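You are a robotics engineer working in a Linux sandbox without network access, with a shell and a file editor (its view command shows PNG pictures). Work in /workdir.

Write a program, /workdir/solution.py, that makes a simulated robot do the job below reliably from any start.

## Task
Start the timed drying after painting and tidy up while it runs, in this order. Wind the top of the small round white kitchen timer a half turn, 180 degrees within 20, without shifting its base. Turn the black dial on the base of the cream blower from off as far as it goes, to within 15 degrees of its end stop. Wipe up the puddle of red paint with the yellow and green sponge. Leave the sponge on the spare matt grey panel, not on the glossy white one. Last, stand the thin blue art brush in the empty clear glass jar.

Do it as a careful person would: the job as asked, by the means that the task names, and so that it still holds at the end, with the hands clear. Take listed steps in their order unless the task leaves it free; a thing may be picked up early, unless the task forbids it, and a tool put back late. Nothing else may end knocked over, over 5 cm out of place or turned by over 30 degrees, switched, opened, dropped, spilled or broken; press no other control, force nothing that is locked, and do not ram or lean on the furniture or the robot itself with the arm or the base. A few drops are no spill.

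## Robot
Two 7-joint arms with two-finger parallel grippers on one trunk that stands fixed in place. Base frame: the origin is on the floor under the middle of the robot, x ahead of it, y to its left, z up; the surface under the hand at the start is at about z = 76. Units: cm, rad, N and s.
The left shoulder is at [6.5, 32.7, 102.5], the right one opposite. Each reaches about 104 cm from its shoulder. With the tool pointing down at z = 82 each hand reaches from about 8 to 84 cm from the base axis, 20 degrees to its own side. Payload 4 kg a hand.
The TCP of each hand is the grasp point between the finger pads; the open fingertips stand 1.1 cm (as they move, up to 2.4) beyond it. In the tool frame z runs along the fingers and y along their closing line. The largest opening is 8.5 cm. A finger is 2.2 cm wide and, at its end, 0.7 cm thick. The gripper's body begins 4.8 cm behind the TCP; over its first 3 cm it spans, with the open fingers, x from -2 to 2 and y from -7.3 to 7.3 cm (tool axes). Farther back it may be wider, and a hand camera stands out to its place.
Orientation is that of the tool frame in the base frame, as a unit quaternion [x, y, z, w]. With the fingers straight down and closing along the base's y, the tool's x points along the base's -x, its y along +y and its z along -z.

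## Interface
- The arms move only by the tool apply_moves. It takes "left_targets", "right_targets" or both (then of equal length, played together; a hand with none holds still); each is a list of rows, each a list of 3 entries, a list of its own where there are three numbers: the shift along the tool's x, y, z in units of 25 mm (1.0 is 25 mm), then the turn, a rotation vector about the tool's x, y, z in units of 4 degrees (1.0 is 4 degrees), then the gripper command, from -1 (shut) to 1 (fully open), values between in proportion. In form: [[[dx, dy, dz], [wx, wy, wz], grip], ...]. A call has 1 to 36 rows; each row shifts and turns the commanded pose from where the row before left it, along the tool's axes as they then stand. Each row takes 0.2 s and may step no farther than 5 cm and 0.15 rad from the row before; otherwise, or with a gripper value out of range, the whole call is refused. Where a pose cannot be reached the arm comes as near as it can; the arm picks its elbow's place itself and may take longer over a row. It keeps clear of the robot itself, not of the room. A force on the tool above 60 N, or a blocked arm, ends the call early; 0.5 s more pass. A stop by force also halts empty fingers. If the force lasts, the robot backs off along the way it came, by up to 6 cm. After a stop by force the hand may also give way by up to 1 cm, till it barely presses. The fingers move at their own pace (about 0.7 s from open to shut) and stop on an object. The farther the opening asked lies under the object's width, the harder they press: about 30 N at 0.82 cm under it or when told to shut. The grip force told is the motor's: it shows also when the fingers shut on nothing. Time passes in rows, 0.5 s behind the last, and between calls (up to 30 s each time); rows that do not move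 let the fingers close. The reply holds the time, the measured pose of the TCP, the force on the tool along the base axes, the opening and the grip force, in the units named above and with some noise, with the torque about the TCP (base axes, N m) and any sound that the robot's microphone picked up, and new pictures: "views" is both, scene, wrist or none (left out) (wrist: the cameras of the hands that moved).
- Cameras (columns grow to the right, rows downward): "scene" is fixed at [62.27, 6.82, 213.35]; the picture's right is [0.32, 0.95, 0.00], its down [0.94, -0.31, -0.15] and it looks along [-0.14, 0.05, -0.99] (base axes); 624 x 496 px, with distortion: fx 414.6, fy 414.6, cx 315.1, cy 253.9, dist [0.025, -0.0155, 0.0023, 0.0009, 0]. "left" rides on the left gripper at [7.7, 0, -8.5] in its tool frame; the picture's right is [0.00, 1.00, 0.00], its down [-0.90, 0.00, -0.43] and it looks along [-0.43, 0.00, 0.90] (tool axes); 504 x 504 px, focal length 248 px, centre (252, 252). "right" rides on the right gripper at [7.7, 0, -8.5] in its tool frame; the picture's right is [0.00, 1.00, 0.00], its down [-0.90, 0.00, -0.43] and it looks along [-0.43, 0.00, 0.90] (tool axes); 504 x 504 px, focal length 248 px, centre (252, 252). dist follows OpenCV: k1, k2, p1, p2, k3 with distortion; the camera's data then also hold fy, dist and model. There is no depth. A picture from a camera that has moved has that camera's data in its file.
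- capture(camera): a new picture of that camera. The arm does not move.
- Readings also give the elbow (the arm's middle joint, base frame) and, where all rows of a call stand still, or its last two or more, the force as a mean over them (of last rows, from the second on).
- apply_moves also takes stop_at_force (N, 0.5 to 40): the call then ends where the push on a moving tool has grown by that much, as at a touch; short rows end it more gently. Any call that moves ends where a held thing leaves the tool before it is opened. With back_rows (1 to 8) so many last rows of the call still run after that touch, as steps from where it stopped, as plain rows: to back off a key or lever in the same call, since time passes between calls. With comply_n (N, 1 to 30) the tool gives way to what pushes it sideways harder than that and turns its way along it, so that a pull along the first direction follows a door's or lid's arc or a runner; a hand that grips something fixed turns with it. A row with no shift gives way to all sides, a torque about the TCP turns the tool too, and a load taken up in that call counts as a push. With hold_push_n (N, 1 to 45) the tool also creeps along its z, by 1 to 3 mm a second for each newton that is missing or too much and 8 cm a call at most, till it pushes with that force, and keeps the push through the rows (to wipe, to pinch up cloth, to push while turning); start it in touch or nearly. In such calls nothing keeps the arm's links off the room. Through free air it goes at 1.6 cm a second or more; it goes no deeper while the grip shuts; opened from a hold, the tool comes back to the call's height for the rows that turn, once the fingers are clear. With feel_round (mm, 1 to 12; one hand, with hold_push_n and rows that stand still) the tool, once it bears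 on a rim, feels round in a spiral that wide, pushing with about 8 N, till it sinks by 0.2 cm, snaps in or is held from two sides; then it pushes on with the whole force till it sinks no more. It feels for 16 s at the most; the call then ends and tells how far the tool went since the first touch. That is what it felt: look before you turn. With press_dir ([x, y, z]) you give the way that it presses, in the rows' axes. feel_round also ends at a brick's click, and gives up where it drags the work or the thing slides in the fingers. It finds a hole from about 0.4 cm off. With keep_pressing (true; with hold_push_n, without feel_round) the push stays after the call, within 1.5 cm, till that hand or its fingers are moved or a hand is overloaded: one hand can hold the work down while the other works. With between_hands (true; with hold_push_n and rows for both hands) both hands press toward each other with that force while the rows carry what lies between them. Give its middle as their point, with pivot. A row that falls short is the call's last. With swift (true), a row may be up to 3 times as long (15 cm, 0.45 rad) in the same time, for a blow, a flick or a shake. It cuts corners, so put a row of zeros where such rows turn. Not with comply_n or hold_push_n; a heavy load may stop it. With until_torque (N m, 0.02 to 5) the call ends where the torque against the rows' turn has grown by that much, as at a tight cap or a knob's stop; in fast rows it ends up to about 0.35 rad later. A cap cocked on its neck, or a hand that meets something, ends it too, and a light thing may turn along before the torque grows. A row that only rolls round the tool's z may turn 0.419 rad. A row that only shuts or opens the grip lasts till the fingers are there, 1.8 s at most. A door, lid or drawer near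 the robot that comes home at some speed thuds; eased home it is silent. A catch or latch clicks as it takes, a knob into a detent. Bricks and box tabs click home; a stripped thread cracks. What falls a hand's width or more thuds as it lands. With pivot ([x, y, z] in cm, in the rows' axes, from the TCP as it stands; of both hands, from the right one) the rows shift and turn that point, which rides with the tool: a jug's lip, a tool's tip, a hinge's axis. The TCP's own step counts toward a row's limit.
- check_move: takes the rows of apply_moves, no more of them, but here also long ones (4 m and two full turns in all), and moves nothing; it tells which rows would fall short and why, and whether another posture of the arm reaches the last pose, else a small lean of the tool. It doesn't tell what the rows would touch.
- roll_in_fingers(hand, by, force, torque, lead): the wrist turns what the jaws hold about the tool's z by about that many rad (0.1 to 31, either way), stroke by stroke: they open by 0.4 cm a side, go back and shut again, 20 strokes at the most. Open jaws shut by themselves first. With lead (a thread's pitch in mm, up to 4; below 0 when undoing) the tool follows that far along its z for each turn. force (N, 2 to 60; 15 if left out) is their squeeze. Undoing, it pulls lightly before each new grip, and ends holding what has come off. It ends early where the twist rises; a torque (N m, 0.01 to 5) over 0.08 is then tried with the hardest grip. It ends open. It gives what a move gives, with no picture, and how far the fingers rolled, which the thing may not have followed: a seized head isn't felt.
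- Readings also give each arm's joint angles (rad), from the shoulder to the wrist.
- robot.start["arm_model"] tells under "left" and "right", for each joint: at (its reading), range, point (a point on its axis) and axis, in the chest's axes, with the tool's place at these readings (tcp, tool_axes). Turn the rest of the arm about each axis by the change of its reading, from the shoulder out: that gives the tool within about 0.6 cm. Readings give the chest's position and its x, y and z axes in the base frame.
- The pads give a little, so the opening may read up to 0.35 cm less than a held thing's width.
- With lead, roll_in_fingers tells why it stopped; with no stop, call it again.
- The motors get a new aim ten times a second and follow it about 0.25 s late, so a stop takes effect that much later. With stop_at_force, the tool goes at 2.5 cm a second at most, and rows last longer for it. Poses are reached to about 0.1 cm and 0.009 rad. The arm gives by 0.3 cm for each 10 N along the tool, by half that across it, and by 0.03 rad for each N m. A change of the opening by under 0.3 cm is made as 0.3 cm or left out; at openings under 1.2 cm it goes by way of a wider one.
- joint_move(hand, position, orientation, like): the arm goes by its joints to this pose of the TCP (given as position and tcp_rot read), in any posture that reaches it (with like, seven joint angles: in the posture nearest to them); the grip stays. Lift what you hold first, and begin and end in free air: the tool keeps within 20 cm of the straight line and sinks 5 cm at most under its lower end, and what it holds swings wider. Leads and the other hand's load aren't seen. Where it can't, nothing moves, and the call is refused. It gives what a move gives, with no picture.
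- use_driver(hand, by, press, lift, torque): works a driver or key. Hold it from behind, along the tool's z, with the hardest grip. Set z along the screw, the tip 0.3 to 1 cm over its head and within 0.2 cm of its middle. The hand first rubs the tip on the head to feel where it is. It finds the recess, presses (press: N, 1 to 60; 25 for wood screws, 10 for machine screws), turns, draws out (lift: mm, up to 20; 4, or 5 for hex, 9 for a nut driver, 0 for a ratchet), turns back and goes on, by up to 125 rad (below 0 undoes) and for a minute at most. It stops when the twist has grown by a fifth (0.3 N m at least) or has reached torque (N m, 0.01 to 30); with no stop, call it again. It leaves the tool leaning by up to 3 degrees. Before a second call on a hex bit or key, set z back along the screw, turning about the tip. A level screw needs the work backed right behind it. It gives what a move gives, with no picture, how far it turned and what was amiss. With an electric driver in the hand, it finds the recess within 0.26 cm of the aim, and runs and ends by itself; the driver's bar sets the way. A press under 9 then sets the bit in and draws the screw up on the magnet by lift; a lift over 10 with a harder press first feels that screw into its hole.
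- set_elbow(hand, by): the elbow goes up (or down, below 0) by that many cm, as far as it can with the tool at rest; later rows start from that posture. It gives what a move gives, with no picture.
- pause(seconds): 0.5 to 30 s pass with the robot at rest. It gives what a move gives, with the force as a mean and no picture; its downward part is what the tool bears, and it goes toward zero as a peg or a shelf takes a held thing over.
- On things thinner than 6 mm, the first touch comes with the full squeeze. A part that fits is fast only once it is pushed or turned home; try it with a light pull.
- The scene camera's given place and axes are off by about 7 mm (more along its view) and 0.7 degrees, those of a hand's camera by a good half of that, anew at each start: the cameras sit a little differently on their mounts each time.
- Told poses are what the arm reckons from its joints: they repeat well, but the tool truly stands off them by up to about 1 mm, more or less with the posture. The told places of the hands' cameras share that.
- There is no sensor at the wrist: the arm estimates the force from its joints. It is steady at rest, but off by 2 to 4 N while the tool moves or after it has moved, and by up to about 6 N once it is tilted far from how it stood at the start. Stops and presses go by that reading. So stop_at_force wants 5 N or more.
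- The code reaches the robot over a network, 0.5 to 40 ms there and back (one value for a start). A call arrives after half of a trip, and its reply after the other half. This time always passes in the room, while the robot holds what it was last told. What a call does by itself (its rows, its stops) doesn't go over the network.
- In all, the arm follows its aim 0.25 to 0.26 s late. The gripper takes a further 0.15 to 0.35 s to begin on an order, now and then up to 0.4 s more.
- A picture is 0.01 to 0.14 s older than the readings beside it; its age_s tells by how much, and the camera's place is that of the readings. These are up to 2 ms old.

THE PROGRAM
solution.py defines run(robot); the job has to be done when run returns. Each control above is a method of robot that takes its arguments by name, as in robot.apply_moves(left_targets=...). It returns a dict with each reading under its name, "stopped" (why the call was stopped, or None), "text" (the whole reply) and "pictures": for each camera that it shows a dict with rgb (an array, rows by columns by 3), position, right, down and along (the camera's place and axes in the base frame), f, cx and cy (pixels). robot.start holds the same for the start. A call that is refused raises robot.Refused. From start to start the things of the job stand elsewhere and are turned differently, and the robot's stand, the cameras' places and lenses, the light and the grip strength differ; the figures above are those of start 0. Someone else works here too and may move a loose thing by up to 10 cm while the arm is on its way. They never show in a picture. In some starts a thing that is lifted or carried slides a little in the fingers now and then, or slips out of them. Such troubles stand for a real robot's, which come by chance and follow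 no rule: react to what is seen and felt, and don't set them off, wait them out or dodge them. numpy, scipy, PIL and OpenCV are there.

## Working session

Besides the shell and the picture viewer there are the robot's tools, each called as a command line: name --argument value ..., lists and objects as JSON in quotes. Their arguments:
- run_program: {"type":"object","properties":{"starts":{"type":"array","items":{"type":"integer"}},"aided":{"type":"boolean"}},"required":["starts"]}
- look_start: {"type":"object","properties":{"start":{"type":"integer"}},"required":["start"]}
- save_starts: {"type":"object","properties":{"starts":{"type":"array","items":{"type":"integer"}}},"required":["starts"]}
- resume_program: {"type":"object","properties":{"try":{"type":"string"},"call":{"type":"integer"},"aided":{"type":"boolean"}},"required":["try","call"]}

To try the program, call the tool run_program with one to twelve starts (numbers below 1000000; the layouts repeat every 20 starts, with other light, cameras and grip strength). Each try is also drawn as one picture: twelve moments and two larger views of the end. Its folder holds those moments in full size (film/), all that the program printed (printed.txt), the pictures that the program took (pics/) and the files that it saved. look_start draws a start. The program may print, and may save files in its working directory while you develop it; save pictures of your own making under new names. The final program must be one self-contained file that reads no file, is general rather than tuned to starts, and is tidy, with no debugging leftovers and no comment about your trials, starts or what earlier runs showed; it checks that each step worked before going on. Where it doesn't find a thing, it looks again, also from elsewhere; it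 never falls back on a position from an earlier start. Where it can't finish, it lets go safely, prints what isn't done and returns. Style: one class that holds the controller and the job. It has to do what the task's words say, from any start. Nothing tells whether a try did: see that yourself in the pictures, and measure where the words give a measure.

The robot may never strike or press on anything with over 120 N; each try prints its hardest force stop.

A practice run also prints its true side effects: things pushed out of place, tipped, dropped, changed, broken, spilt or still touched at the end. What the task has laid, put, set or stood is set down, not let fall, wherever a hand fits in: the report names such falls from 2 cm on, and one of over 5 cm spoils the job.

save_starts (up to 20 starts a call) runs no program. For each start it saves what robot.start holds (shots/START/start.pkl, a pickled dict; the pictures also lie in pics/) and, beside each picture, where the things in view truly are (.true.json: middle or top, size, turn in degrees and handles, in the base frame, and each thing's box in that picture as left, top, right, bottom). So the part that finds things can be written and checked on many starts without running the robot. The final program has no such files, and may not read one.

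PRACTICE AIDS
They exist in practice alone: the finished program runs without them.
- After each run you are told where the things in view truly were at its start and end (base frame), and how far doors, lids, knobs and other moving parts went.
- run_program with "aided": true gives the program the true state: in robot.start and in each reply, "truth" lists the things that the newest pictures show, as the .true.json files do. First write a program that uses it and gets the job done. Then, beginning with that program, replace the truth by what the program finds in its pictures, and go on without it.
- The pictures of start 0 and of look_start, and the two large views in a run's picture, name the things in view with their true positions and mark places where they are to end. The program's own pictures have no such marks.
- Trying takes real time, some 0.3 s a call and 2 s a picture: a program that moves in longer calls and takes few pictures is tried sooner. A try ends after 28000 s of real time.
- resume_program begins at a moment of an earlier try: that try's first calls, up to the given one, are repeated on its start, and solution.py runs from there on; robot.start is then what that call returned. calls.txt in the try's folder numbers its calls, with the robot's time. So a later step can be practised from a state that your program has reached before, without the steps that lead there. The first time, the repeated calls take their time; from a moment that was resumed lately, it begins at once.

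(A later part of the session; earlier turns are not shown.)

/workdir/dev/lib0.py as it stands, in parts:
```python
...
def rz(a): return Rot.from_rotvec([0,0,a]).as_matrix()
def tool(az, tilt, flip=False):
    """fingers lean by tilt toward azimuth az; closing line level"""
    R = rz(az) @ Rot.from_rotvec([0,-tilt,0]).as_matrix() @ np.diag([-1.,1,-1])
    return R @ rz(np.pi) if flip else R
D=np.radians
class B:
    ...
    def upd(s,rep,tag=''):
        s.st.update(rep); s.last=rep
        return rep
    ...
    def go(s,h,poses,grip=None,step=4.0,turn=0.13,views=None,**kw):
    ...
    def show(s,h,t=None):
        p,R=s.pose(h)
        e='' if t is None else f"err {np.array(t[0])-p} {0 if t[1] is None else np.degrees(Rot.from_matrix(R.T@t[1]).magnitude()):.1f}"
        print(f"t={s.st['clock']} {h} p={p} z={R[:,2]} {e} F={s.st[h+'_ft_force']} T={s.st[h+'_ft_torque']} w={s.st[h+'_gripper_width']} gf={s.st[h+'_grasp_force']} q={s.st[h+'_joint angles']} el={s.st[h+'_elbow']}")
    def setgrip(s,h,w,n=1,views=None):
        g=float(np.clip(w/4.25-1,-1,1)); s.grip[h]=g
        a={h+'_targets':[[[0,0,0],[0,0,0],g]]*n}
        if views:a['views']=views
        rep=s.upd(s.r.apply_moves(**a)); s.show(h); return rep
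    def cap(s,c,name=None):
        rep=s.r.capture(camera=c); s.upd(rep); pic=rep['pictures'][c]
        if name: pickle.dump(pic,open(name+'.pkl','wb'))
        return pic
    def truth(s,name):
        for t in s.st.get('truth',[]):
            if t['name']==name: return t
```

```bash
cd /workdir && ls -R runs/002_start0 | head -60; head -c 1500 runs/002_start0/printed.txt; cat runs/002_start0/calls.txt | cut -c1-300
```

```text
runs/002_start0:
calls.txt
film
film.png
pics
printed.txt
solution.py

runs/002_start0/film:
00_0s.png
01_7s.png
02_7s.png
03_9s.png
04_10s.png
05_10s.png
06_11s.png
07_11s.png
08_16s.png
09_17s.png
10_17s.png
11_17s.png

runs/002_start0/pics:
000_left.json
000_left.png
000_right.json
000_right.png
000_scene.json
000_scene.png
001_left.json
001_left.png
003_left.json
003_left.png
004_left.json
004_left.png
004_scene.json
004_scene.png
005_left.json
005_left.png
005_scene.json
005_scene.png
006_left.json
006_left.png
006_scene.json
006_scene.png
007_right.json
007_right.png
007_scene.json
007_scene.png
008_right.json
008_right.png
008_scene.json
008_scene.png
/workdir/runs/002_start0 ['.link', 'solution.py', 'printed.txt', 'pics'] True
<class 'list'> ['Refused', 'start']
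t=7.4 left p=[68.54  9.28 97.92] z=[ 0.17 -0.05 -0.98] err [0.06 0.02 0.08] 0.3 F=[0.9, 0.8, -2.0] T=[-0.12, 0.07, 0.09] w=8.52 gf=0.0 q=[3.081, -1.07, 1.791, 0.906, 1.134, 1.566, 2.581] el=[42.59, 33.89, 123.3]
clock: 7.4
left_position: [68.54, 9.28, 97.92]
left_tcp_rot: [0.129, 0.988, -0.014, 0.087]
left_ft_force: [0.9, 0.8, -2.0]
left_ft_torque: [-0.12, 0.07, 0.09]
left_gripper_width: 8.52
left_grasp_force: 0.0
left_joint angles: [3.081, -1.07, 1.791, 0.906, 1.134, 1.566, 2.581]
left_elbow: [42.59, 33.89, 123.3]
right_position: [36.78, -7.57, 115.1]
right_tcp_rot: [0.0, 1.0, 0.0, 0.0]
right_ft_force: [1.5, 0.6, 0.0]
right_ft_torque: [-0.02, 0.06, 0.12]
right_gripper_width: 8.52
right_grasp_force: 0.1
right_joint angles: [0.672, 0.206, -0.019, 1.29, 0.003, 1.646, 2.45]
right_elbow: [12.99, -28.09, 143.7]
left joints allow a turn about the tool's z of: [0.0, 0.0]
chest position: [-0.01, -0.0, 102.49]
chest axes: [[1.0, 0.0, 0.0], [0.0, 1.0, 0.0], [0.0, 0.0, 1.0]]
dict_keys(['stopped', 'text', 'clock', 'left_position', 'left_tcp_rot', 'left_ft_force', 'left_ft_torque', 'left_gripper_width', 'left_grasp_force', 'left_joint angles', 'left_elbow', 'right_position', 'right_tcp_rot', 'right_ft_force', 'right_ft_torque', 'right_gripper_width', 'right_grasp_force', 'right_joint angles', 'right_elbow', "left joints allow a turn about the tool's z of", 'chest position', 'c1 7.4 s apply_moves
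2 8.2 s apply_moves
3 9.3 s apply_moves
4 10.1 s apply_moves
5 10.8 s apply_moves
6 15.8 s apply_moves
7 17.5 s apply_moves
```

View /workdir/runs/002_start0/film.png

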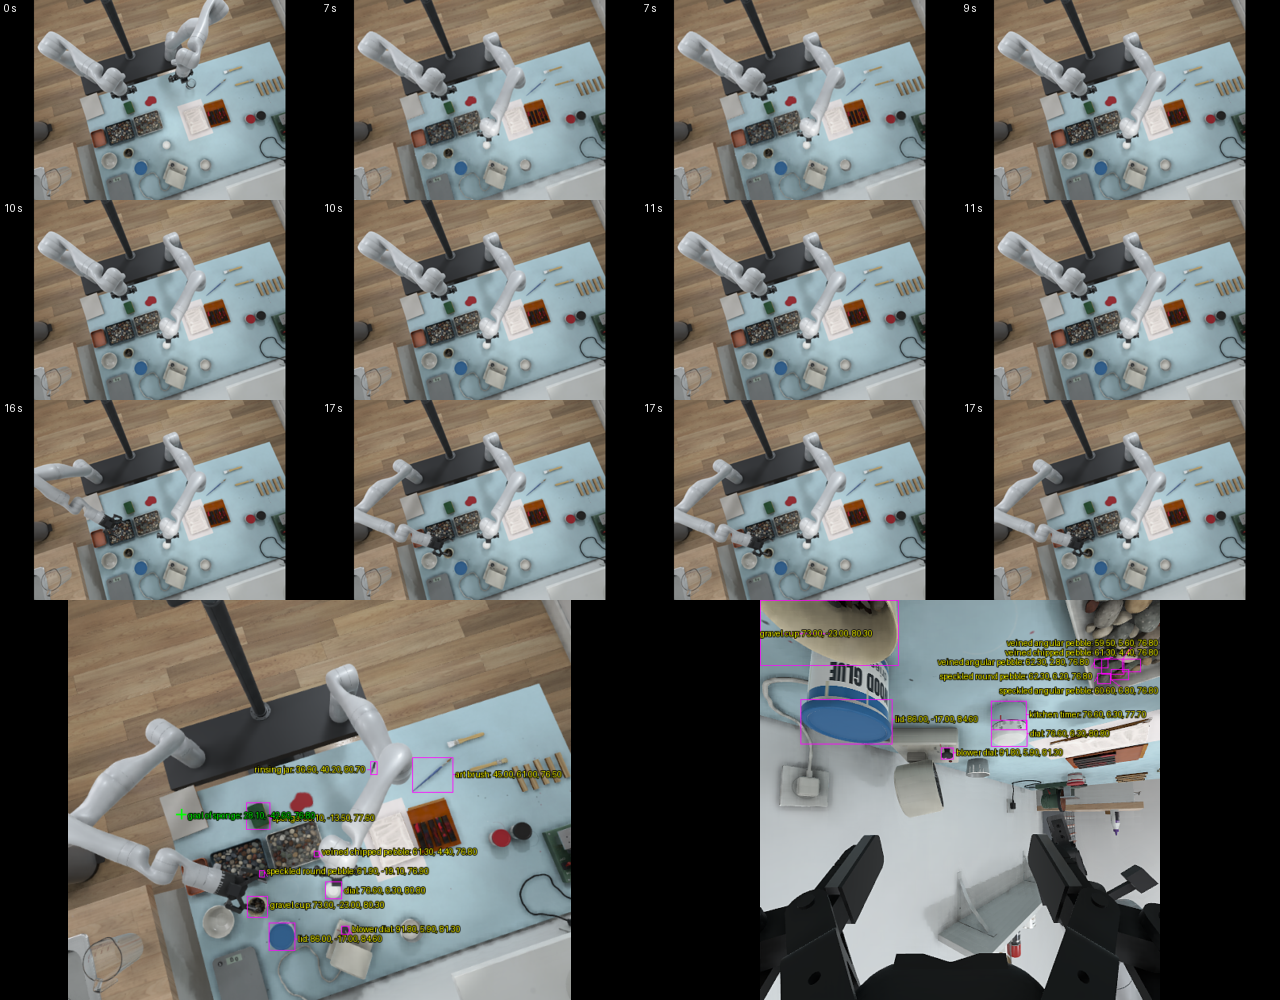

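```bash
cd /workdir && python3 - <<'E'
import cv2,numpy as np,pickle
a=cv2.imread('runs/002_start0/pics/006_left.png'); b=cv2.imread('runs/002_start0/pics/008_right.png')
cv2.imwrite('tmp/v.png',np.hstack([cv2.resize(a,None,fx=2,fy=2,interpolation=cv2.INTER_CUBIC),cv2.resize(b[::-1,::-1],None,fx=2,fy=2,interpolation=cv2.INTER_CUBIC)]))
for s in range(20):
    st=pickle.load(open(f'shots/{s}/start.pkl','rb'))
    print(s,st['left_joint angles'],st['right_joint angles'],st['left_tcp_rot'],st['right_tcp_rot'])
E
```

```text
0 [2.063, -0.489, 1.243, 1.59, 0.464, 1.705, 2.347] [0.672, 0.206, -0.019, 1.29, 0.003, 1.646, 2.45] [-0.001, 1.0, 0.0, 0.0] [0.0, 1.0, 0.0, 0.0]
1 [-0.499, 0.202, -0.651, 1.449, 0.122, 1.532, 2.997] [0.452, 0.407, -0.23, 1.08, 0.091, 1.663, 2.485] [0.0, 1.0, -0.001, 0.0] [0.001, 1.0, 0.0, 0.001]
2 [-0.241, 0.204, -0.733, 1.435, 0.136, 1.553, 2.656] [0.077, 0.34, -0.586, 1.388, 0.187, 1.47, 2.485] [0.0, 1.0, 0.0, 0.0] [-0.001, 1.0, 0.0, -0.001]
3 [-0.473, 0.276, -0.726, 1.522, 0.183, 1.414, 2.88] [-0.262, 0.431, 0.56, 1.36, -0.227, 1.415, -2.325] [0.0, 1.0, 0.0, 0.0] [0.0, 1.0, 0.0, 0.0]
4 [-0.037, 0.267, -0.632, 1.286, 0.157, 1.635, 2.578] [-0.138, 0.297, -0.737, 1.518, 0.201, 1.405, 2.529] [0.002, 1.0, 0.0, 0.001] [0.0, 1.0, 0.0, 0.0]
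5 [-0.073, 0.157, -0.466, 1.56, 0.072, 1.44, 2.744] [0.054, 0.304, -0.562, 1.396, 0.161, 1.487, 2.532] [0.0, 1.0, 0.0, -0.001] [0.0, 1.0, 0.0, -0.001]
6 [-0.99, 0.414, -1.763, 1.412, 0.415, 1.794, 2.447] [0.679, 0.23, -0.033, 1.22, 0.009, 1.689, 2.431] [0.0, 1.0, 0.0, 0.0] [0.001, 1.0, 0.001, 0.001]
7 [-0.771, 0.339, -1.447, 1.466, 0.337, 1.628, 2.492] [0.724, 0.26, -0.009, 1.306, 0.002, 1.578, 2.407] [0.0, 1.0, 0.0, 0.0] [0.001, 1.0, 0.0, 0.0]
8 [-0.298, 0.262, -0.899, 1.328, 0.204, 1.646, 2.573] [0.546, 0.115, -0.072, 1.388, 0.009, 1.639, 2.524] [0.0, 1.0, -0.001, 0.0] [0.0, 1.0, 0.0, 0.0]
9 [-0.571, 0.283, -1.143, 1.574, 0.257, 1.45, 2.553] [-0.202, 0.435, 0.592, 1.36, -0.239, 1.417, -2.354] [0.0, 1.0, -0.001, 0.0] [0.0, 1.0, -0.001, 0.001]
10 [-0.335, 0.206, -0.848, 1.306, 0.155, 1.696, 2.66] [0.531, 0.096, -0.068, 1.398, 0.007, 1.648, 2.543] [0.0, 1.0, 0.0, 0.0] [0.0, 1.0, -0.001, 0.0]
11 [-0.958, 0.539, -1.588, 1.48, 0.543, 1.66, 2.56] [0.766, 0.288, 0.016, 1.302, -0.003, 1.553, 2.389] [0.0, 1.0, 0.001, 0.0] [0.0, 1.0, 0.0, 0.0]
12 [-0.162, 0.269, -0.745, 1.449, 0.182, 1.494, 2.564] [-0.016, 0.309, -0.67, 1.293, 0.19, 1.602, 2.515] [0.0, 1.0, 0.0, 0.0] [0.0, 1.0, 0.0, 0.0]
13 [-1.002, 0.333, -1.642, 1.452, 0.337, 1.702, 2.543] [0.62, 0.134, -0.005, 1.37, 0.002, 1.637, 2.515] [0.0, 1.0, -0.001, 0.002] [0.001, 1.0, 0.0, 0.0]
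14 [-0.449, 0.295, -1.101, 1.372, 0.262, 1.632, 2.524] [0.625, 0.159, -0.024, 1.326, 0.003, 1.656, 2.492] [0.0, 1.0, 0.0, 0.0] [0.0, 1.0, 0.0, 0.0]
15 [0.019, 0.11, -0.311, 1.365, 0.033, 1.67, 2.817] [0.595, 0.152, -0.051, 1.307, 0.009, 1.682, 2.496] [0.0, 1.0, 0.0, 0.001] [0.0, 1.0, 0.0, 0.0]
16 [-0.024, 0.147, -0.414, 1.45, 0.059, 1.557, 2.756] [-0.297, 0.429, 0.548, 1.36, -0.222, 1.414, -2.302] [0.0, 1.0, 0.0, 0.0] [0.0, 1.0, 0.0, 0.0]
17 [-0.834, 0.621, -1.428, 1.429, 0.614, 1.604, 2.602] [0.759, 0.305, -0.012, 1.192, 0.002, 1.642, 2.37] [-0.001, 1.0, 0.0, 0.0] [0.0, 1.0, 0.001, 0.0]
18 [-0.262, 0.162, -0.679, 1.506, 0.101, 1.511, 2.726] [-0.223, 0.435, 0.592, 1.36, -0.241, 1.417, -2.334] [0.001, 1.0, 0.0, -0.001] [0.0, 1.0, 0.0, 0.0]
19 [0.965, 0.346, 1.262, 1.466, -0.326, 1.566, -2.862] [0.744, 0.293, -0.023, 1.335, 0.005, 1.515, 2.375] [-0.001, 1.0, 0.001, 0.0] [0.001, 1.0, 0.0, 0.0]
```

View /workdir/tmp/v.png

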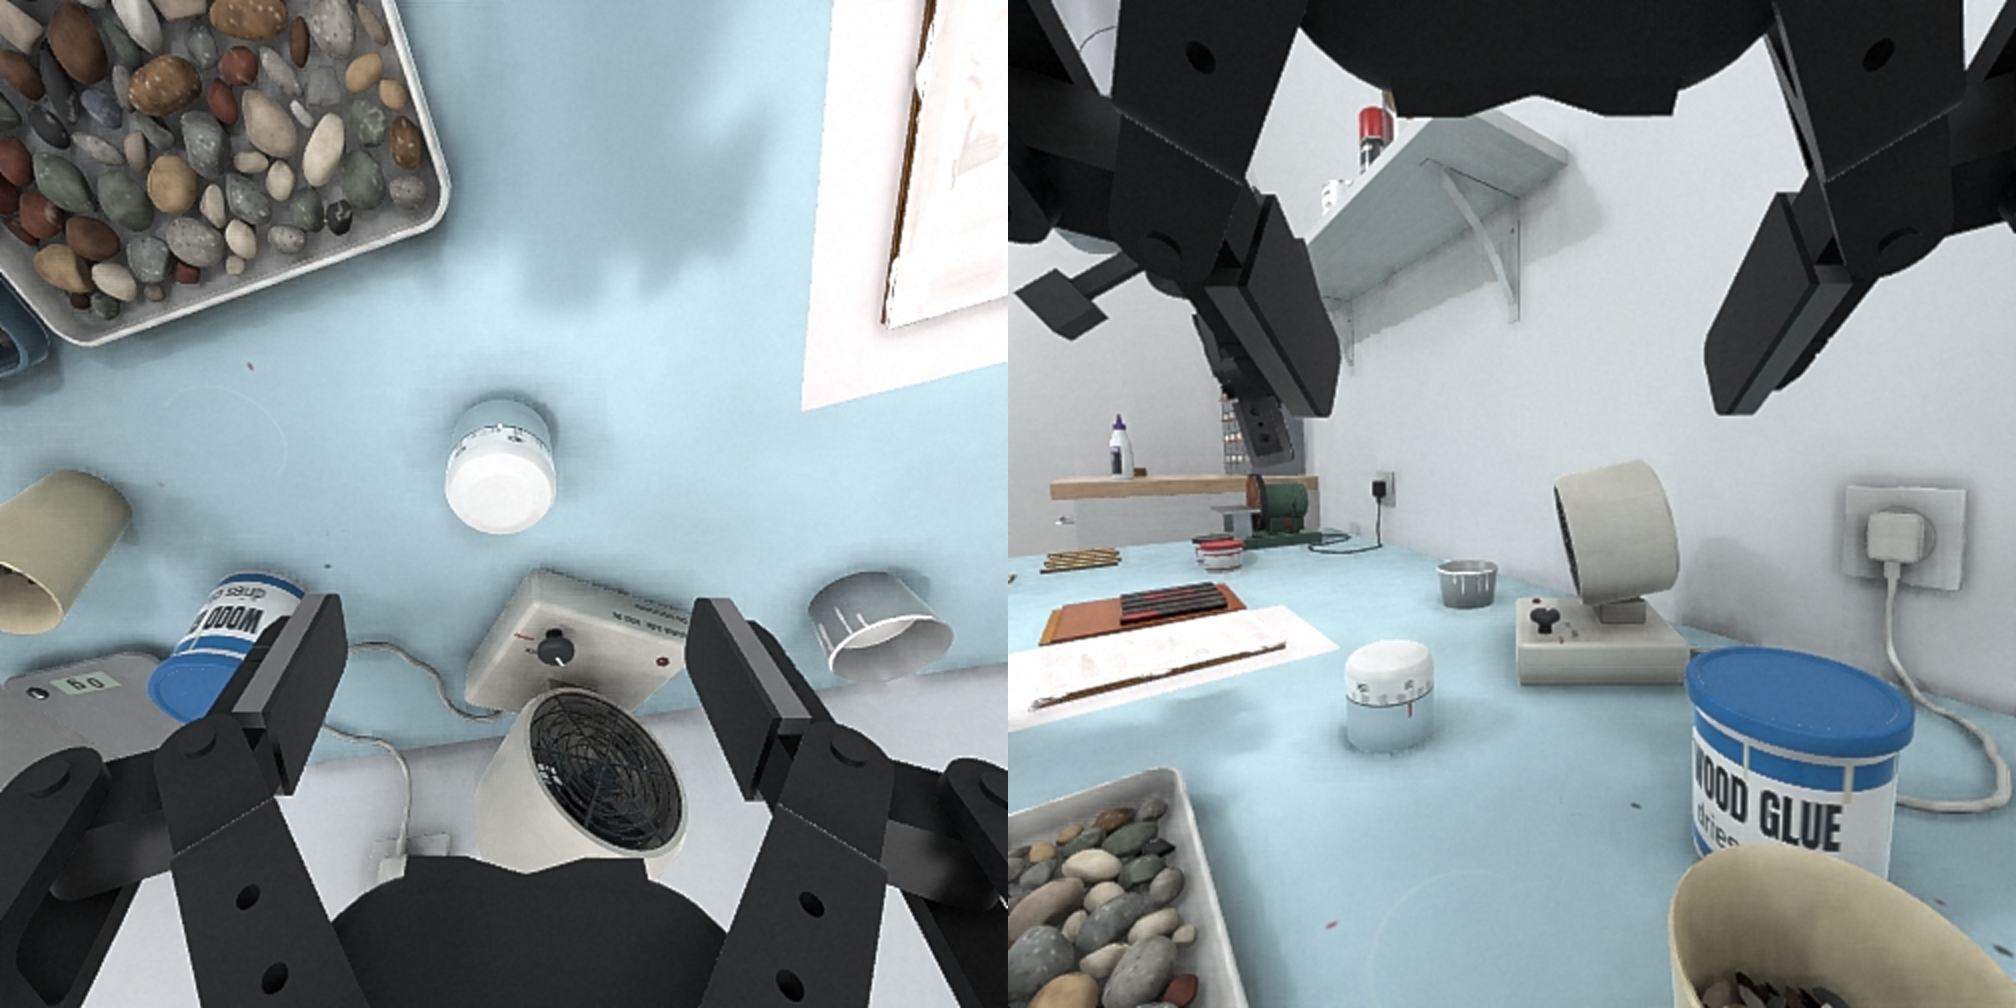

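```bash
cd /workdir && cat > dev/kin.py <<'E'
def skew(a): return np.array([[0,-a[2],a[1]],[a[2],0,-a[0]],[-a[1],a[0],0.]])
class Kin:
    def __init__(s,start,h):
        m=start['arm_model'][h]; s.h=h
        C=np.array(start['chest axes'],float).T; o=np.array(start['chest position'],float)
        s.at=np.array(m['at']); s.lo,s.hi=np.array(m['range']).T
        s.pt=np.array(m['point'])@C.T+o; s.ax=np.array(m['axis'])@C.T; s.ax/=np.linalg.norm(s.ax,axis=1)[:,None]
        s.tcp=C@np.array(m['tcp'])+o; s.R=Rot.from_matrix(C@np.array(m['tool_axes']).T).as_matrix()
        s.K=[skew(a) for a in s.ax]; s.K2=[k@k for k in s.K]
        s.side=1 if h=='left' else -1
    def fk(s,q):
        R=np.eye(3); t=np.zeros(3); P=np.zeros((7,3)); A=np.zeros((7,3))
        for i in range(7):
            P[i]=R@s.pt[i]+t; A[i]=R@s.ax[i]; d=q[i]-s.at[i]
            R=R@(np.eye(3)+np.sin(d)*s.K[i]+(1-np.cos(d))*s.K2[i]); t=P[i]-R@s.pt[i]
        return R@s.tcp+t,R@s.R,P,A
    def ik(s,p,R,q,pull=0.3,it=80):
        q=np.array(q,float)
        for k in range(it):
            tp,tR,P,A=s.fk(q)
            e=np.r_[(p-tp)/30,Rot.from_matrix(R@tR.T).as_rotvec()]
            J=np.vstack([np.cross(A,tp-P).T/30,A.T])
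            Ji=J.T@np.linalg.inv(J@J.T+1e-3*np.eye(6))
            dq=Ji@e
            if k<it-15:
                g=-q*np.array([0,0,1,0,0.5,0,0.1])*pull; dq+=g-np.linalg.pinv(J)@(J@g)
            q=np.clip(q+dq/max(1,np.abs(dq).max()/0.3),s.lo+0.02,s.hi-0.02)
            if k>=it-15 and np.abs(e).max()<1e-4: break
        return q,np.abs(e).max()
    def posture(s,p,R):
        w=p-R[:,2]*31-s.pt[1]; az=np.arctan2(w[1],w[0]); best=None
        for q7 in (0,2,-2):
            q,e=s.ik(np.array(p,float),R,[-s.side*az,0.6,0,1.2,0,1.0,q7],it=40)
            c=e*100+np.abs(q[[2,4,6]]).sum()*0.01
            if best is None or c<best[0]: best=(c,q,e)
        return best[1],best[2]
def jm(b,h,p,R):
    q,e=b.kin[h].posture(np.array(p,float),R)
    print('posture',q,e)
    try:
        b.upd(b.r.joint_move(hand=h,position=list(map(float,p)),orientation=list(map(float,Rot.from_matrix(R).as_quat())),like=list(map(float,q))))
    except b.r.Refused as ex: print('REFUSED',ex)
    b.show(h,(p,R))
def mk(robot):
    b=B(robot); b.kin={h:Kin(robot.start,h) if 'arm_model' in robot.start else Kin(pickle.load(open('/workdir/shots/0/start.pkl','rb')),h) for h in ('left','right')}; return b
def arc(p,R,c,ang,n):
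    return [(c+rz(ang*k/n)@(p-c),rz(ang*k/n)@R) for k in range(1,n+1)]
E
cat > dev/e1.py <<'E'
def run(robot):
    b=mk(robot)
    T=np.array(b.truth('dial')['centre']); K=np.array(b.truth('blower dial')['centre'])
    # look at own gripper
    jm(b,'left',(45,10,105),tool(0,0,True))
    jm(b,'right',(45,-12,108),tool(D(90),D(90),True))
    b.cap('right')
    b.setgrip('left',0,2); b.cap('right'); b.setgrip('left',8.5,2)
    jm(b,'right',(40,-30,110),tool(0,0,True))
    az=np.arctan2(T[1]-33,T[0]-6)
    R=tool(az,D(22),True)
    jm(b,'left',T+(-3,1,16),R); b.cap('left')
    b.go('left',[(T+(0,0,8),R)],views='wrist')
    g=T+(0,0,1.6)
    for k in range(3):
        R0=tool(az+D(30),D(22),True)
        b.go('left',[(T+(0,0,5),R0),(g,R0)],views='wrist')
        b.setgrip('left',0,2,views='wrist'); print(b.truth('dial'),b.truth('kitchen timer'))
        b.go('left',[(g-(0,0,0.5),R0)],step=0.2)
        rep=b.go('left',arc(g-(0,0,0.5),R0,T,D(-60),10),views='wrist'); print(rep['text'][-300:]); print(b.truth('dial'),b.truth('kitchen timer'))
        b.setgrip('left',8.5,2,views='wrist'); print(b.truth('dial'),b.truth('kitchen timer'))
    b.go('left',[(T+(0,0,8),R)],views='wrist'); print(b.truth('dial'),b.truth('kitchen timer'))
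    for k in range(2):
        rep=b.upd(robot.pause(seconds=30)); print(rep['text'][-200:]); b.cap('left'); print(b.st['clock'],b.truth('dial'))
E
cat dev/lib0.py dev/kin.py dev/e1.py > solution.py
```

```text
(no output)
```

run_program --starts '[0]' --aided true

```text
start 0: the program ran to its end; ended at 122 s after 30 calls; force stops 0; side effects: sponge was laid on the spill, not wiped over it; picture: runs/003_start0/film.png
truly, at the start (base frame, cm): dial middle [76.6, 6.3, 80.8], turned to 0.0 degrees (shut 0.0, open 355.0); blower dial middle [91.8, 5.9, 81.3], turned to -0.0 degrees (shut 0.0, open 100.0); sponge middle [39.1, -13.5, 77.6]; bare panel top [28.1, -42.6, 76.8], turned -88.0 degrees; art brush middle [45.0, 61.0, 76.5], turned 112.0 degrees; rinsing jar middle [36.9, 40.2, 80.7], turned -108.0 degrees; large long pebble middle [49.2, -8.1, 76.8], turned 97.0 degrees; large long pebble middle [49.5, -10.8, 76.8], turned -49.0 degrees; speckled round pebble middle [49.7, -4.6, 76.8], turned -159.0 degrees; round pebble middle [49.5, -2.4, 77.0], turned 125.0 degrees; large angular pebble middle [50.8, -6.7, 77.0], turned 99.0 degrees; round pebble middle [50.6, -9.9, 76.7], turned -37.0 degrees; speckled round pebble middle [50.0, -0.5, 76.7], turned 147.0 degrees; round pebble middle [51.8, -4.7, 76.8], turned -108.0 degrees; large veined round pebble middle [52.3, -8.6, 76.9], turned 54.0 degrees; long pebble middle [51.3, -3.3, 76.7], turned -131.0 degrees
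truly, at the end (base frame, cm): dial middle [77.2, 6.1, 80.8], turned to 108.1 degrees (shut 0.0, open 355.0); blower dial middle [91.8, 5.9, 81.3], turned to -0.0 degrees (shut 0.0, open 100.0); sponge middle [39.1, -13.5, 77.6]; bare panel top [28.1, -42.6, 76.8], turned -88.0 degrees; art brush middle [45.0, 61.0, 76.5], turned 112.0 degrees; rinsing jar middle [36.9, 40.2, 80.7], turned -108.0 degrees; speckled round pebble middle [62.3, 6.2, 76.8], turned 62.0 degrees; veined angular pebble middle [62.3, 2.8, 76.8], turned -55.0 degrees; veined chipped pebble middle [61.3, 4.4, 76.8], turned -166.0 degrees; speckled round pebble middle [62.4, -0.1, 76.8], turned 71.0 degrees; veined angular pebble middle [61.6, 1.4, 76.9], turned 167.0 degrees; small round pebble middle [62.7, -3.3, 76.6], turned 93.0 degrees; large long pebble middle [59.8, 3.4, 76.8], turned 128.0 degrees; round pebble middle [61.8, -2.2, 76.8], turned 173.0 degrees; round pebble middle [60.2, 0.9, 76.7], turned 120.0 degrees; speckled chipped pebble middle [60.5, -0.9, 77.0], turned -149.0 degrees
truly, parts that move: dial turns from 0 (shut) to 355 (open) degrees: 0 at the start, 0 to 114.5 on the way, 108.1 at the end; blower dial turns from 0 (shut) to 100 (open) degrees: -0 at the start, -0 to -0 on the way, -0 at the end
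 w=6.2 gf=30.0 q=[0.529, 1.058, 0.218, 0.913, 0.031, 0.86, -0.625] el=[38.02, 14.91, 122.98]
t=57.7 left p=[76.98  6.49 82.5 ] z=[ 0.25 -0.29 -0.92] err [-0.38 -0.19 -0.6 ] 1.0 F=[-0.3, 1.4, 11.6] T=[-0.33, -0.13, 0.21] w=6.2 gf=30.3 q=[0.141, 1.084, -0.342, 0.906, 0.108, 0.843, 0.565] el=[42.8, 28.31, 122.4]
right_grasp_force: 0.0
right_joint angles: [0.099, 0.065, 0.017, 1.618, -0.002, 1.456, -0.08]
right_elbow: [8.8, -33.32, 144.5]
left joints allow a turn about the tool's z of: [2.793, -4.014]
chest position: [-0.03, -0.0, 102.49]
chest axes: [[1.0, 0.0, 0.0003], [0.0, 1.0, 0.0], [-0.0003, 0.0, 1.0]]
{'name': 'dial', 'centre': [77.2, 6.1, 80.8], 'moves': 'turns', 'axis': [0.01, 0.01, -1.0], 'pivot': [77.2, 6.1, 80.0], 'now': 114.5, 'shut_open': [0.0, 355.0]} {'name': 'kitchen timer', 'centre': [77.3, 6.1, 77.7], 'size': [6.2, 6.2, 3.4], 'yaw': -63.0, 'tilt': 1, 'foot_top_z': [76.0, 79.5]}
t=59.9 left p=[76.96  6.49 82.51] z=[ 0.25 -0.29 -0.92]  F=[-2.2, 1.1, -1.1] T=[-0.28, -0.26, 0.11] w=8.52 gf=0.1 q=[0.141, 1.084, -0.344, 0.906, 0.108, 0.845, 0.567] el=[42.79, 28.41, 122.41]
{'name': 'dial', 'centre': [77.2, 6.1, 80.8], 'moves': 'turns', 'axis': [0.0, 0.0, -1.0], 'pivot': [77.2, 6.1, 79.9], 'now': 114.3, 'shut_open': [0.0, 355.0]} {'name': 'kitchen timer', 'centre': [77.2, 6.1, 77.7], 'size': [6.2, 6.2, 3.4], 'yaw': -63.0, 'tilt': 0, 'foot_top_z': [76.0, 79.4]}
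t=61.2 left p=[76.27  6.18 87.54] z=[ 0.34 -0.13 -0.93] err [0.33 0.12 1.26] 0.7 F=[0.6, 1.2, -4.0] T=[-0.38, 0.11, -0.06] w=8.52 gf=0.0 q=[0.335, 0.956, -0.075, 0.953, 0.087, 0.862, -0.047] el=[38.6, 22.2, 126.8]
{'name': 'dial', 'centre': [77.2, 6.1, 80.8], 'moves': 'turns', 'axis': [0.0, 0.0, -1.0], 'pivot': [77.2, 6.1, 79.9], 'now': 114.2, 'shut_open': [0.0, 355.0]} None
joint angles: [0.099, 0.065, 0.017, 1.618, -0.002, 1.456, -0.08]
right_elbow: [8.8, -33.32, 144.5]
chest position: [-0.01, -0.0, 102.49]
chest axes: [[1.0, 0.0, 0.0], [0.0, 1.0, 0.0], [0.0, 0.0, 1.0]]
91.7 {'name': 'dial', 'centre': [77.2, 6.1, 80.8], 'moves': 'turns', 'axis': [0.0, 0.0, -1.0], 'pivot': [77.2, 6.1, 79.9], 'now': 111.1, 'shut_open': [0.0, 355.0]}
joint angles: [0.099, 0.065, 0.017, 1.618, -0.002, 1.456, -0.08]
right_elbow: [8.8, -33.32, 144.5]
chest position: [-0.01, -0.0, 102.49]
chest axes: [[1.0, 0.0, 0.0], [0.0, 1.0, 0.0], [0.0, 0.0, 1.0]]
122.3 {'name': 'dial', 'centre': [77.2, 6.1, 80.8], 'moves': 'turns', 'axis': [0.0, 0.0, -1.0], 'pivot': [77.2, 6.1, 79.9], 'now': 108.1, 'shut_open': [0.0, 355.0]}
```

```bash
cd /workdir && grep -E "^(t=|\{|STOP|REF|post)" runs/003_start0/printed.txt | sed -e "s/'moves': 'turns', //; s/'shut_open': \[0.0, 355.0\]//; s/'size': \[6.2, 6.2, 3.4\], //" | cut -c1-260 | head -48; ls runs/003_start0/pics/*.png | xargs -n1 basename | tr '\n' ' '
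cat > tmp/mont.py <<'E'
import cv2,sys,numpy as np
# usage: mont.py out cols scale files...
out,cols,sc=sys.argv[1],int(sys.argv[2]),float(sys.argv[3]); ims=[]
for f in sys.argv[4:]:
    i=cv2.imread(f); i=cv2.resize(i,(int(i.shape[1]*504/i.shape[0]*sc),int(504*sc)),interpolation=cv2.INTER_CUBIC if sc>1 else cv2.INTER_AREA)
    cv2.putText(i,'/'.join(f.split('/')[-3::2])[:-4],(4,14),0,0.45,(0,255,255),1); ims.append(i)
W=max(i.shape[1] for i in ims); ims=[np.pad(i,((0,0),(0,W-i.shape[1]),(0,0))) for i in ims]
while len(ims)%cols: ims.append(ims[0]*0)
cv2.imwrite(out,np.vstack([np.hstack(ims[k:k+cols]) for k in range(0,len(ims),cols)]))
E
python3 tmp/mont.py tmp/v.png 3 1.2 $(ls runs/003_start0/pics/*_{left,right}.png | sort | sed -n '3,8p')
```

```text
posture [ 0.54  0.35  0.01  1.42 -0.    1.38 -0.53] 1.722254395986056e-07
t=9.0 left p=[ 45.     9.96 104.97] z=[ 0.  0. -1.] err [0.   0.04 0.03] 0.1 F=[-1.2, -0.3, -0.7] T=[0.07, -0.05, 0.06] w=8.52 gf=0.0 q=[0.536, 0.351, 0.007, 1.415, 0.0, 1.377, -0.531] el=[18.69, 26.09, 142.0]
posture [-0.4   0.67 -0.2   2.   -1.3   1.57  2.64] 3.033117354789283e-06
t=13.6 right p=[ 45.05 -12.   107.96] z=[-0.  1. -0.] err [-0.05  0.    0.04] 0.1 F=[-3.1, 2.5, -1.7] T=[0.37, 0.17, -0.52] w=8.52 gf=0.1 q=[-0.396, 0.672, -0.204, 1.998, -1.306, 1.569, 2.644] el=[29.8, -43.61, 135.5]
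t=15.5 left p=[ 45.     9.96 104.99] z=[ 0.  0. -1.]  F=[0.8, 0.9, -3.8] T=[-0.24, 0.2, 0.1] w=0.0 gf=21.7 q=[0.536, 0.351, 0.007, 1.415, 0.0, 1.377, -0.531] el=[18.69, 26.09, 142.0]
t=17.4 left p=[ 45.     9.96 104.99] z=[ 0.  0. -1.]  F=[0.6, 0.8, -3.9] T=[-0.2, 0.17, 0.12] w=8.48 gf=0.0 q=[0.536, 0.351, 0.007, 1.415, 0.0, 1.377, -0.531] el=[18.69, 26.09, 142.0]
posture [ 0.09  0.07  0.    1.61 -0.    1.46 -0.08] 7.770732205851043e-11
t=26.0 right p=[ 39.98 -29.98 110.  ] z=[-0.  0. -1.] err [ 0.02 -0.02  0.  ] 0.4 F=[0.0, 0.5, -1.2] T=[-0.07, -0.08, 0.04] w=8.52 gf=0.1 q=[0.098, 0.072, 0.019, 1.611, -0.005, 1.463, -0.075] el=[9.0, -33.2, 144.4]
posture [ 0.36  0.79 -0.    0.99 -0.    0.98  0.  ] 3.1724312066216954e-11
t=28.4 left p=[73.67  7.3  96.79] z=[ 0.35 -0.13 -0.93] err [-0.07  0.    0.01] 0.1 F=[0.1, 0.9, -2.6] T=[-0.14, -0.09, 0.04] w=8.48 gf=0.0 q=[0.358, 0.796, -0.007, 0.979, 0.003, 0.984, -0.002] el=[34.39, 23.0, 131.92]
t=29.6 left p=[76.58  6.3  88.99] z=[ 0.35 -0.13 -0.93] err [ 0.02  0.   -0.19] 0.1 F=[-0.4, 1.4, -0.4] T=[-0.36, -0.03, 0.01] w=8.52 gf=0.2 q=[0.356, 0.939, -0.005, 0.942, 0.002, 0.874, 0.0] el=[38.01, 21.6, 127.3]
t=32.2 left p=[76.55  6.36 82.28] z=[ 0.37  0.06 -0.93] err [ 0.05 -0.06  0.12] 0.2 F=[0.9, 2.5, -2.3] T=[-0.4, 0.15, -0.07] w=8.48 gf=0.0 q=[0.546, 1.059, 0.255, 0.922, -0.002, 0.855, -0.613] el=[37.71, 14.39, 122.91]
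t=34.8 left p=[76.56  6.33 82.32] z=[ 0.37  0.06 -0.93]  F=[0.5, 2.3, -0.7] T=[-0.26, 0.12, -0.09] w=6.16 gf=30.1 q=[0.546, 1.059, 0.257, 0.92, -0.002, 0.857, -0.613] el=[37.71, 14.39, 122.91]
{'name': 'dial', 'centre': [76.6, 6.3, 80.8], 'axis': [0.0, 0.0, -1.0], 'pivot': [76.6, 6.3, 79.9], 'now': 0.0, } {'name': 'kitchen timer', 'centre': [76.6, 6.3, 77.7], 'yaw': -2.0, 'tilt': 0, 'foot_top_z': [76.0, 79.4]}
t=35.9 left p=[76.57  6.33 82.32] z=[ 0.37  0.06 -0.93] err [ 0.03 -0.03 -0.42] 0.3 F=[-1.3, 3.0, 4.2] T=[-0.21, 0.22, -0.08] w=6.16 gf=30.1 q=[0.546, 1.061, 0.257, 0.92, -0.002, 0.857, -0.613] el=[37.71, 14.39, 122.91]
t=38.4 left p=[76.8   6.34 82.33] z=[ 0.24 -0.29 -0.93] err [-0.2  -0.04 -0.43] 0.6 F=[-2.4, 1.1, 8.2] T=[0.14, -0.13, 0.05] w=6.16 gf=30.2 q=[0.157, 1.084, -0.307, 0.901, 0.066, 0.852, 0.581] el=[42.71, 27.8, 122.4]
{'name': 'dial', 'centre': [76.8, 6.2, 80.8], 'axis': [0.0, 0.0, -1.0], 'pivot': [76.8, 6.2, 79.9], 'now': 62.1, } {'name': 'kitchen timer', 'centre': [76.8, 6.2, 77.7], 'yaw': 1.0, 'tilt': 0, 'foot_top_z': [76.0, 79.5]}
t=40.2 left p=[76.77  6.33 82.32] z=[ 0.24 -0.29 -0.93]  F=[-0.9, -0.1, -1.7] T=[-0.17, -0.11, -0.02] w=8.52 gf=0.0 q=[0.157, 1.082, -0.307, 0.904, 0.066, 0.85, 0.579] el=[42.71, 27.7, 122.4]
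{'name': 'dial', 'centre': [76.8, 6.2, 80.8], 'axis': [0.0, 0.0, -1.0], 'pivot': [76.8, 6.2, 79.9], 'now': 61.8, } {'name': 'kitchen timer', 'centre': [76.8, 6.2, 77.7], 'yaw': 1.0, 'tilt': 0, 'foot_top_z': [76.0, 79.4]}
t=42.5 left p=[76.52  6.16 81.82] z=[ 0.37  0.05 -0.93] err [0.08 0.14 0.58] 0.6 F=[0.0, 2.0, 0.6] T=[-0.3, 0.25, -0.14] w=8.52 gf=0.2 q=[0.536, 1.065, 0.234, 0.923, 0.009, 0.846, -0.616] el=[38.0, 14.59, 122.8]
t=44.5 left p=[76.46  6.25 81.46] z=[ 0.36  0.06 -0.93]  F=[0.3, 2.9, -1.6] T=[-0.43, 0.17, -0.19] w=6.2 gf=29.6 q=[0.534, 1.07, 0.232, 0.918, 0.009, 0.852, -0.614] el=[38.1, 14.6, 122.49]
{'name': 'dial', 'centre': [76.8, 6.3, 80.8], 'axis': [0.0, 0.0, -1.0], 'pivot': [76.8, 6.3, 80.0], 'now': 61.0, } {'name': 'kitchen timer', 'centre': [76.8, 6.3, 77.8], 'yaw': 1.0, 'tilt': 0, 'foot_top_z': [76.0, 79.5]}
t=45.6 left p=[76.61  6.31 81.89] z=[ 0.37  0.05 -0.93] err [-0.01 -0.01  0.01] 0.5 F=[-1.0, 1.9, -3.4] T=[-0.28, -0.12, -0.09] w=6.2 gf=30.0 q=[0.534, 1.063, 0.234, 0.923, 0.009, 0.845, -0.614] el=[38.0, 14.69, 122.8]
t=48.2 left p=[76.6   6.29 81.99] z=[ 0.24 -0.28 -0.93] err [ 0.    0.01 -0.09] 0.5 F=[0.4, 1.1, -3.9] T=[-0.22, 0.05, -0.05] w=6.2 gf=29.9 q=[0.161, 1.086, -0.312, 0.906, 0.087, 0.85, 0.567] el=[42.72, 27.61, 122.28]
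{'name': 'dial', 'centre': [76.8, 5.9, 81.3], 'axis': [0.01, 0.0, -1.0], 'pivot': [76.8, 5.9, 80.5], 'now': 60.6, } {'name': 'kitchen timer', 'centre': [76.8, 5.9, 78.3], 'yaw': -59.0, 'tilt': 1, 'foot_top_z': [76.5, 80.0]}
t=49.5 left p=[76.59  6.29 81.96] z=[ 0.24 -0.28 -0.93]  F=[0.3, 1.5, -2.2] T=[-0.3, 0.0, -0.03] w=8.48 gf=0.0 q=[0.161, 1.086, -0.312, 0.906, 0.087, 0.85, 0.567] el=[42.72, 27.61, 122.28]
{'name': 'dial', 'centre': [76.9, 5.8, 80.8], 'axis': [0.0, 0.0, -1.0], 'pivot': [76.9, 5.8, 79.9], 'now': 60.5, } {'name': 'kitchen timer', 'centre': [76.9, 5.8, 77.7], 'yaw': -59.0, 'tilt': 0, 'foot_top_z': [76.0, 79.4]}
t=52.0 left p=[76.63  6.23 82.65] z=[ 0.37  0.06 -0.93] err [-0.03  0.07 -0.25] 0.2 F=[0.2, 1.6, -1.2] T=[-0.31, -0.01, -0.04] w=8.48 gf=0.0 q=[0.529, 1.058, 0.22, 0.906, 0.03, 0.869, -0.63] el=[38.02, 14.91, 122.98]
t=54.1 left p=[76.53  6.28 82.48] z=[ 0.37  0.06 -0.93]  F=[0.4, 0.4, 0.4] T=[-0.04, 0.07, 0.07] w=6.2 gf=29.3 q=[0.531, 1.058, 0.22, 0.911, 0.03, 0.867, -0.632] el=[38.02, 14.91, 122.98]
{'name': 'dial', 'centre': [76.9, 6.3, 80.8], 'axis': [0.0, 0.0, -1.0], 'pivot': [76.9, 6.3, 79.9], 'now': 59.7, } {'name': 'kitchen timer', 'centre': [76.9, 6.3, 77.7], 'yaw': -59.0, 'tilt': 0, 'foot_top_z': [76.0, 79.4]}
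t=55.2 left p=[76.65  6.24 82.49] z=[ 0.37  0.06 -0.93] err [-0.05  0.06 -0.59] 0.4 F=[-4.1, 1.6, 8.1] T=[-0.08, 0.08, 0.02] w=6.2 gf=30.0 q=[0.529, 1.058, 0.218, 0.913, 0.031, 0.86, -0.625] el=[38.02, 14.91, 122.98]
t=57.7 left p=[76.98  6.49 82.5 ] z=[ 0.25 -0.29 -0.92] err [-0.38 -0.19 -0.6 ] 1.0 F=[-0.3, 1.4, 11.6] T=[-0.33, -0.13, 0.21] w=6.2 gf=30.3 q=[0.141, 1.084, -0.342, 0.906, 0.108, 0.843, 0.565] el=[42.8, 28.31, 122.4]
{'name': 'dial', 'centre': [77.2, 6.1, 80.8], 'axis': [0.01, 0.01, -1.0], 'pivot': [77.2, 6.1, 80.0], 'now': 114.5, } {'name': 'kitchen timer', 'centre': [77.3, 6.1, 77.7], 'yaw': -63.0, 'tilt': 1, 'foot_top_z': [76.0, 79.5]}
t=59.9 left p=[76.96  6.49 82.51] z=[ 0.25 -0.29 -0.92]  F=[-2.2, 1.1, -1.1] T=[-0.28, -0.26, 0.11] w=8.52 gf=0.1 q=[0.141, 1.084, -0.344, 0.906, 0.108, 0.845, 0.567] el=[42.79, 28.41, 122.41]
{'name': 'dial', 'centre': [77.2, 6.1, 80.8], 'axis': [0.0, 0.0, -1.0], 'pivot': [77.2, 6.1, 79.9], 'now': 114.3, } {'name': 'kitchen timer', 'centre': [77.2, 6.1, 77.7], 'yaw': -63.0, 'tilt': 0, 'foot_top_z': [76.0, 79.4]}
t=61.2 left p=[76.27  6.18 87.54] z=[ 0.34 -0.13 -0.93] err [0.33 0.12 1.26] 0.7 F=[0.6, 1.2, -4.0] T=[-0.38, 0.11, -0.06] w=8.52 gf=0.0 q=[0.335, 0.956, -0.075, 0.953, 0.087, 0.862, -0.047] el=[38.6, 22.2, 126.8]
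{'name': 'dial', 'centre': [77.2, 6.1, 80.8], 'axis': [0.0, 0.0, -1.0], 'pivot': [77.2, 6.1, 79.9], 'now': 114.2, } None
000_left.png 000_right.png 000_scene.png 004_right.png 007_right.png 012_left.png 013_left.png 014_left.png 016_left.png 018_left.png 020_left.png 021_left.png 022_left.png 025_left.png 026_left.png 027_left.png 029_left.png 031_left.png 033_left.png 034_left.png 037_left.png 040_left.png 
```

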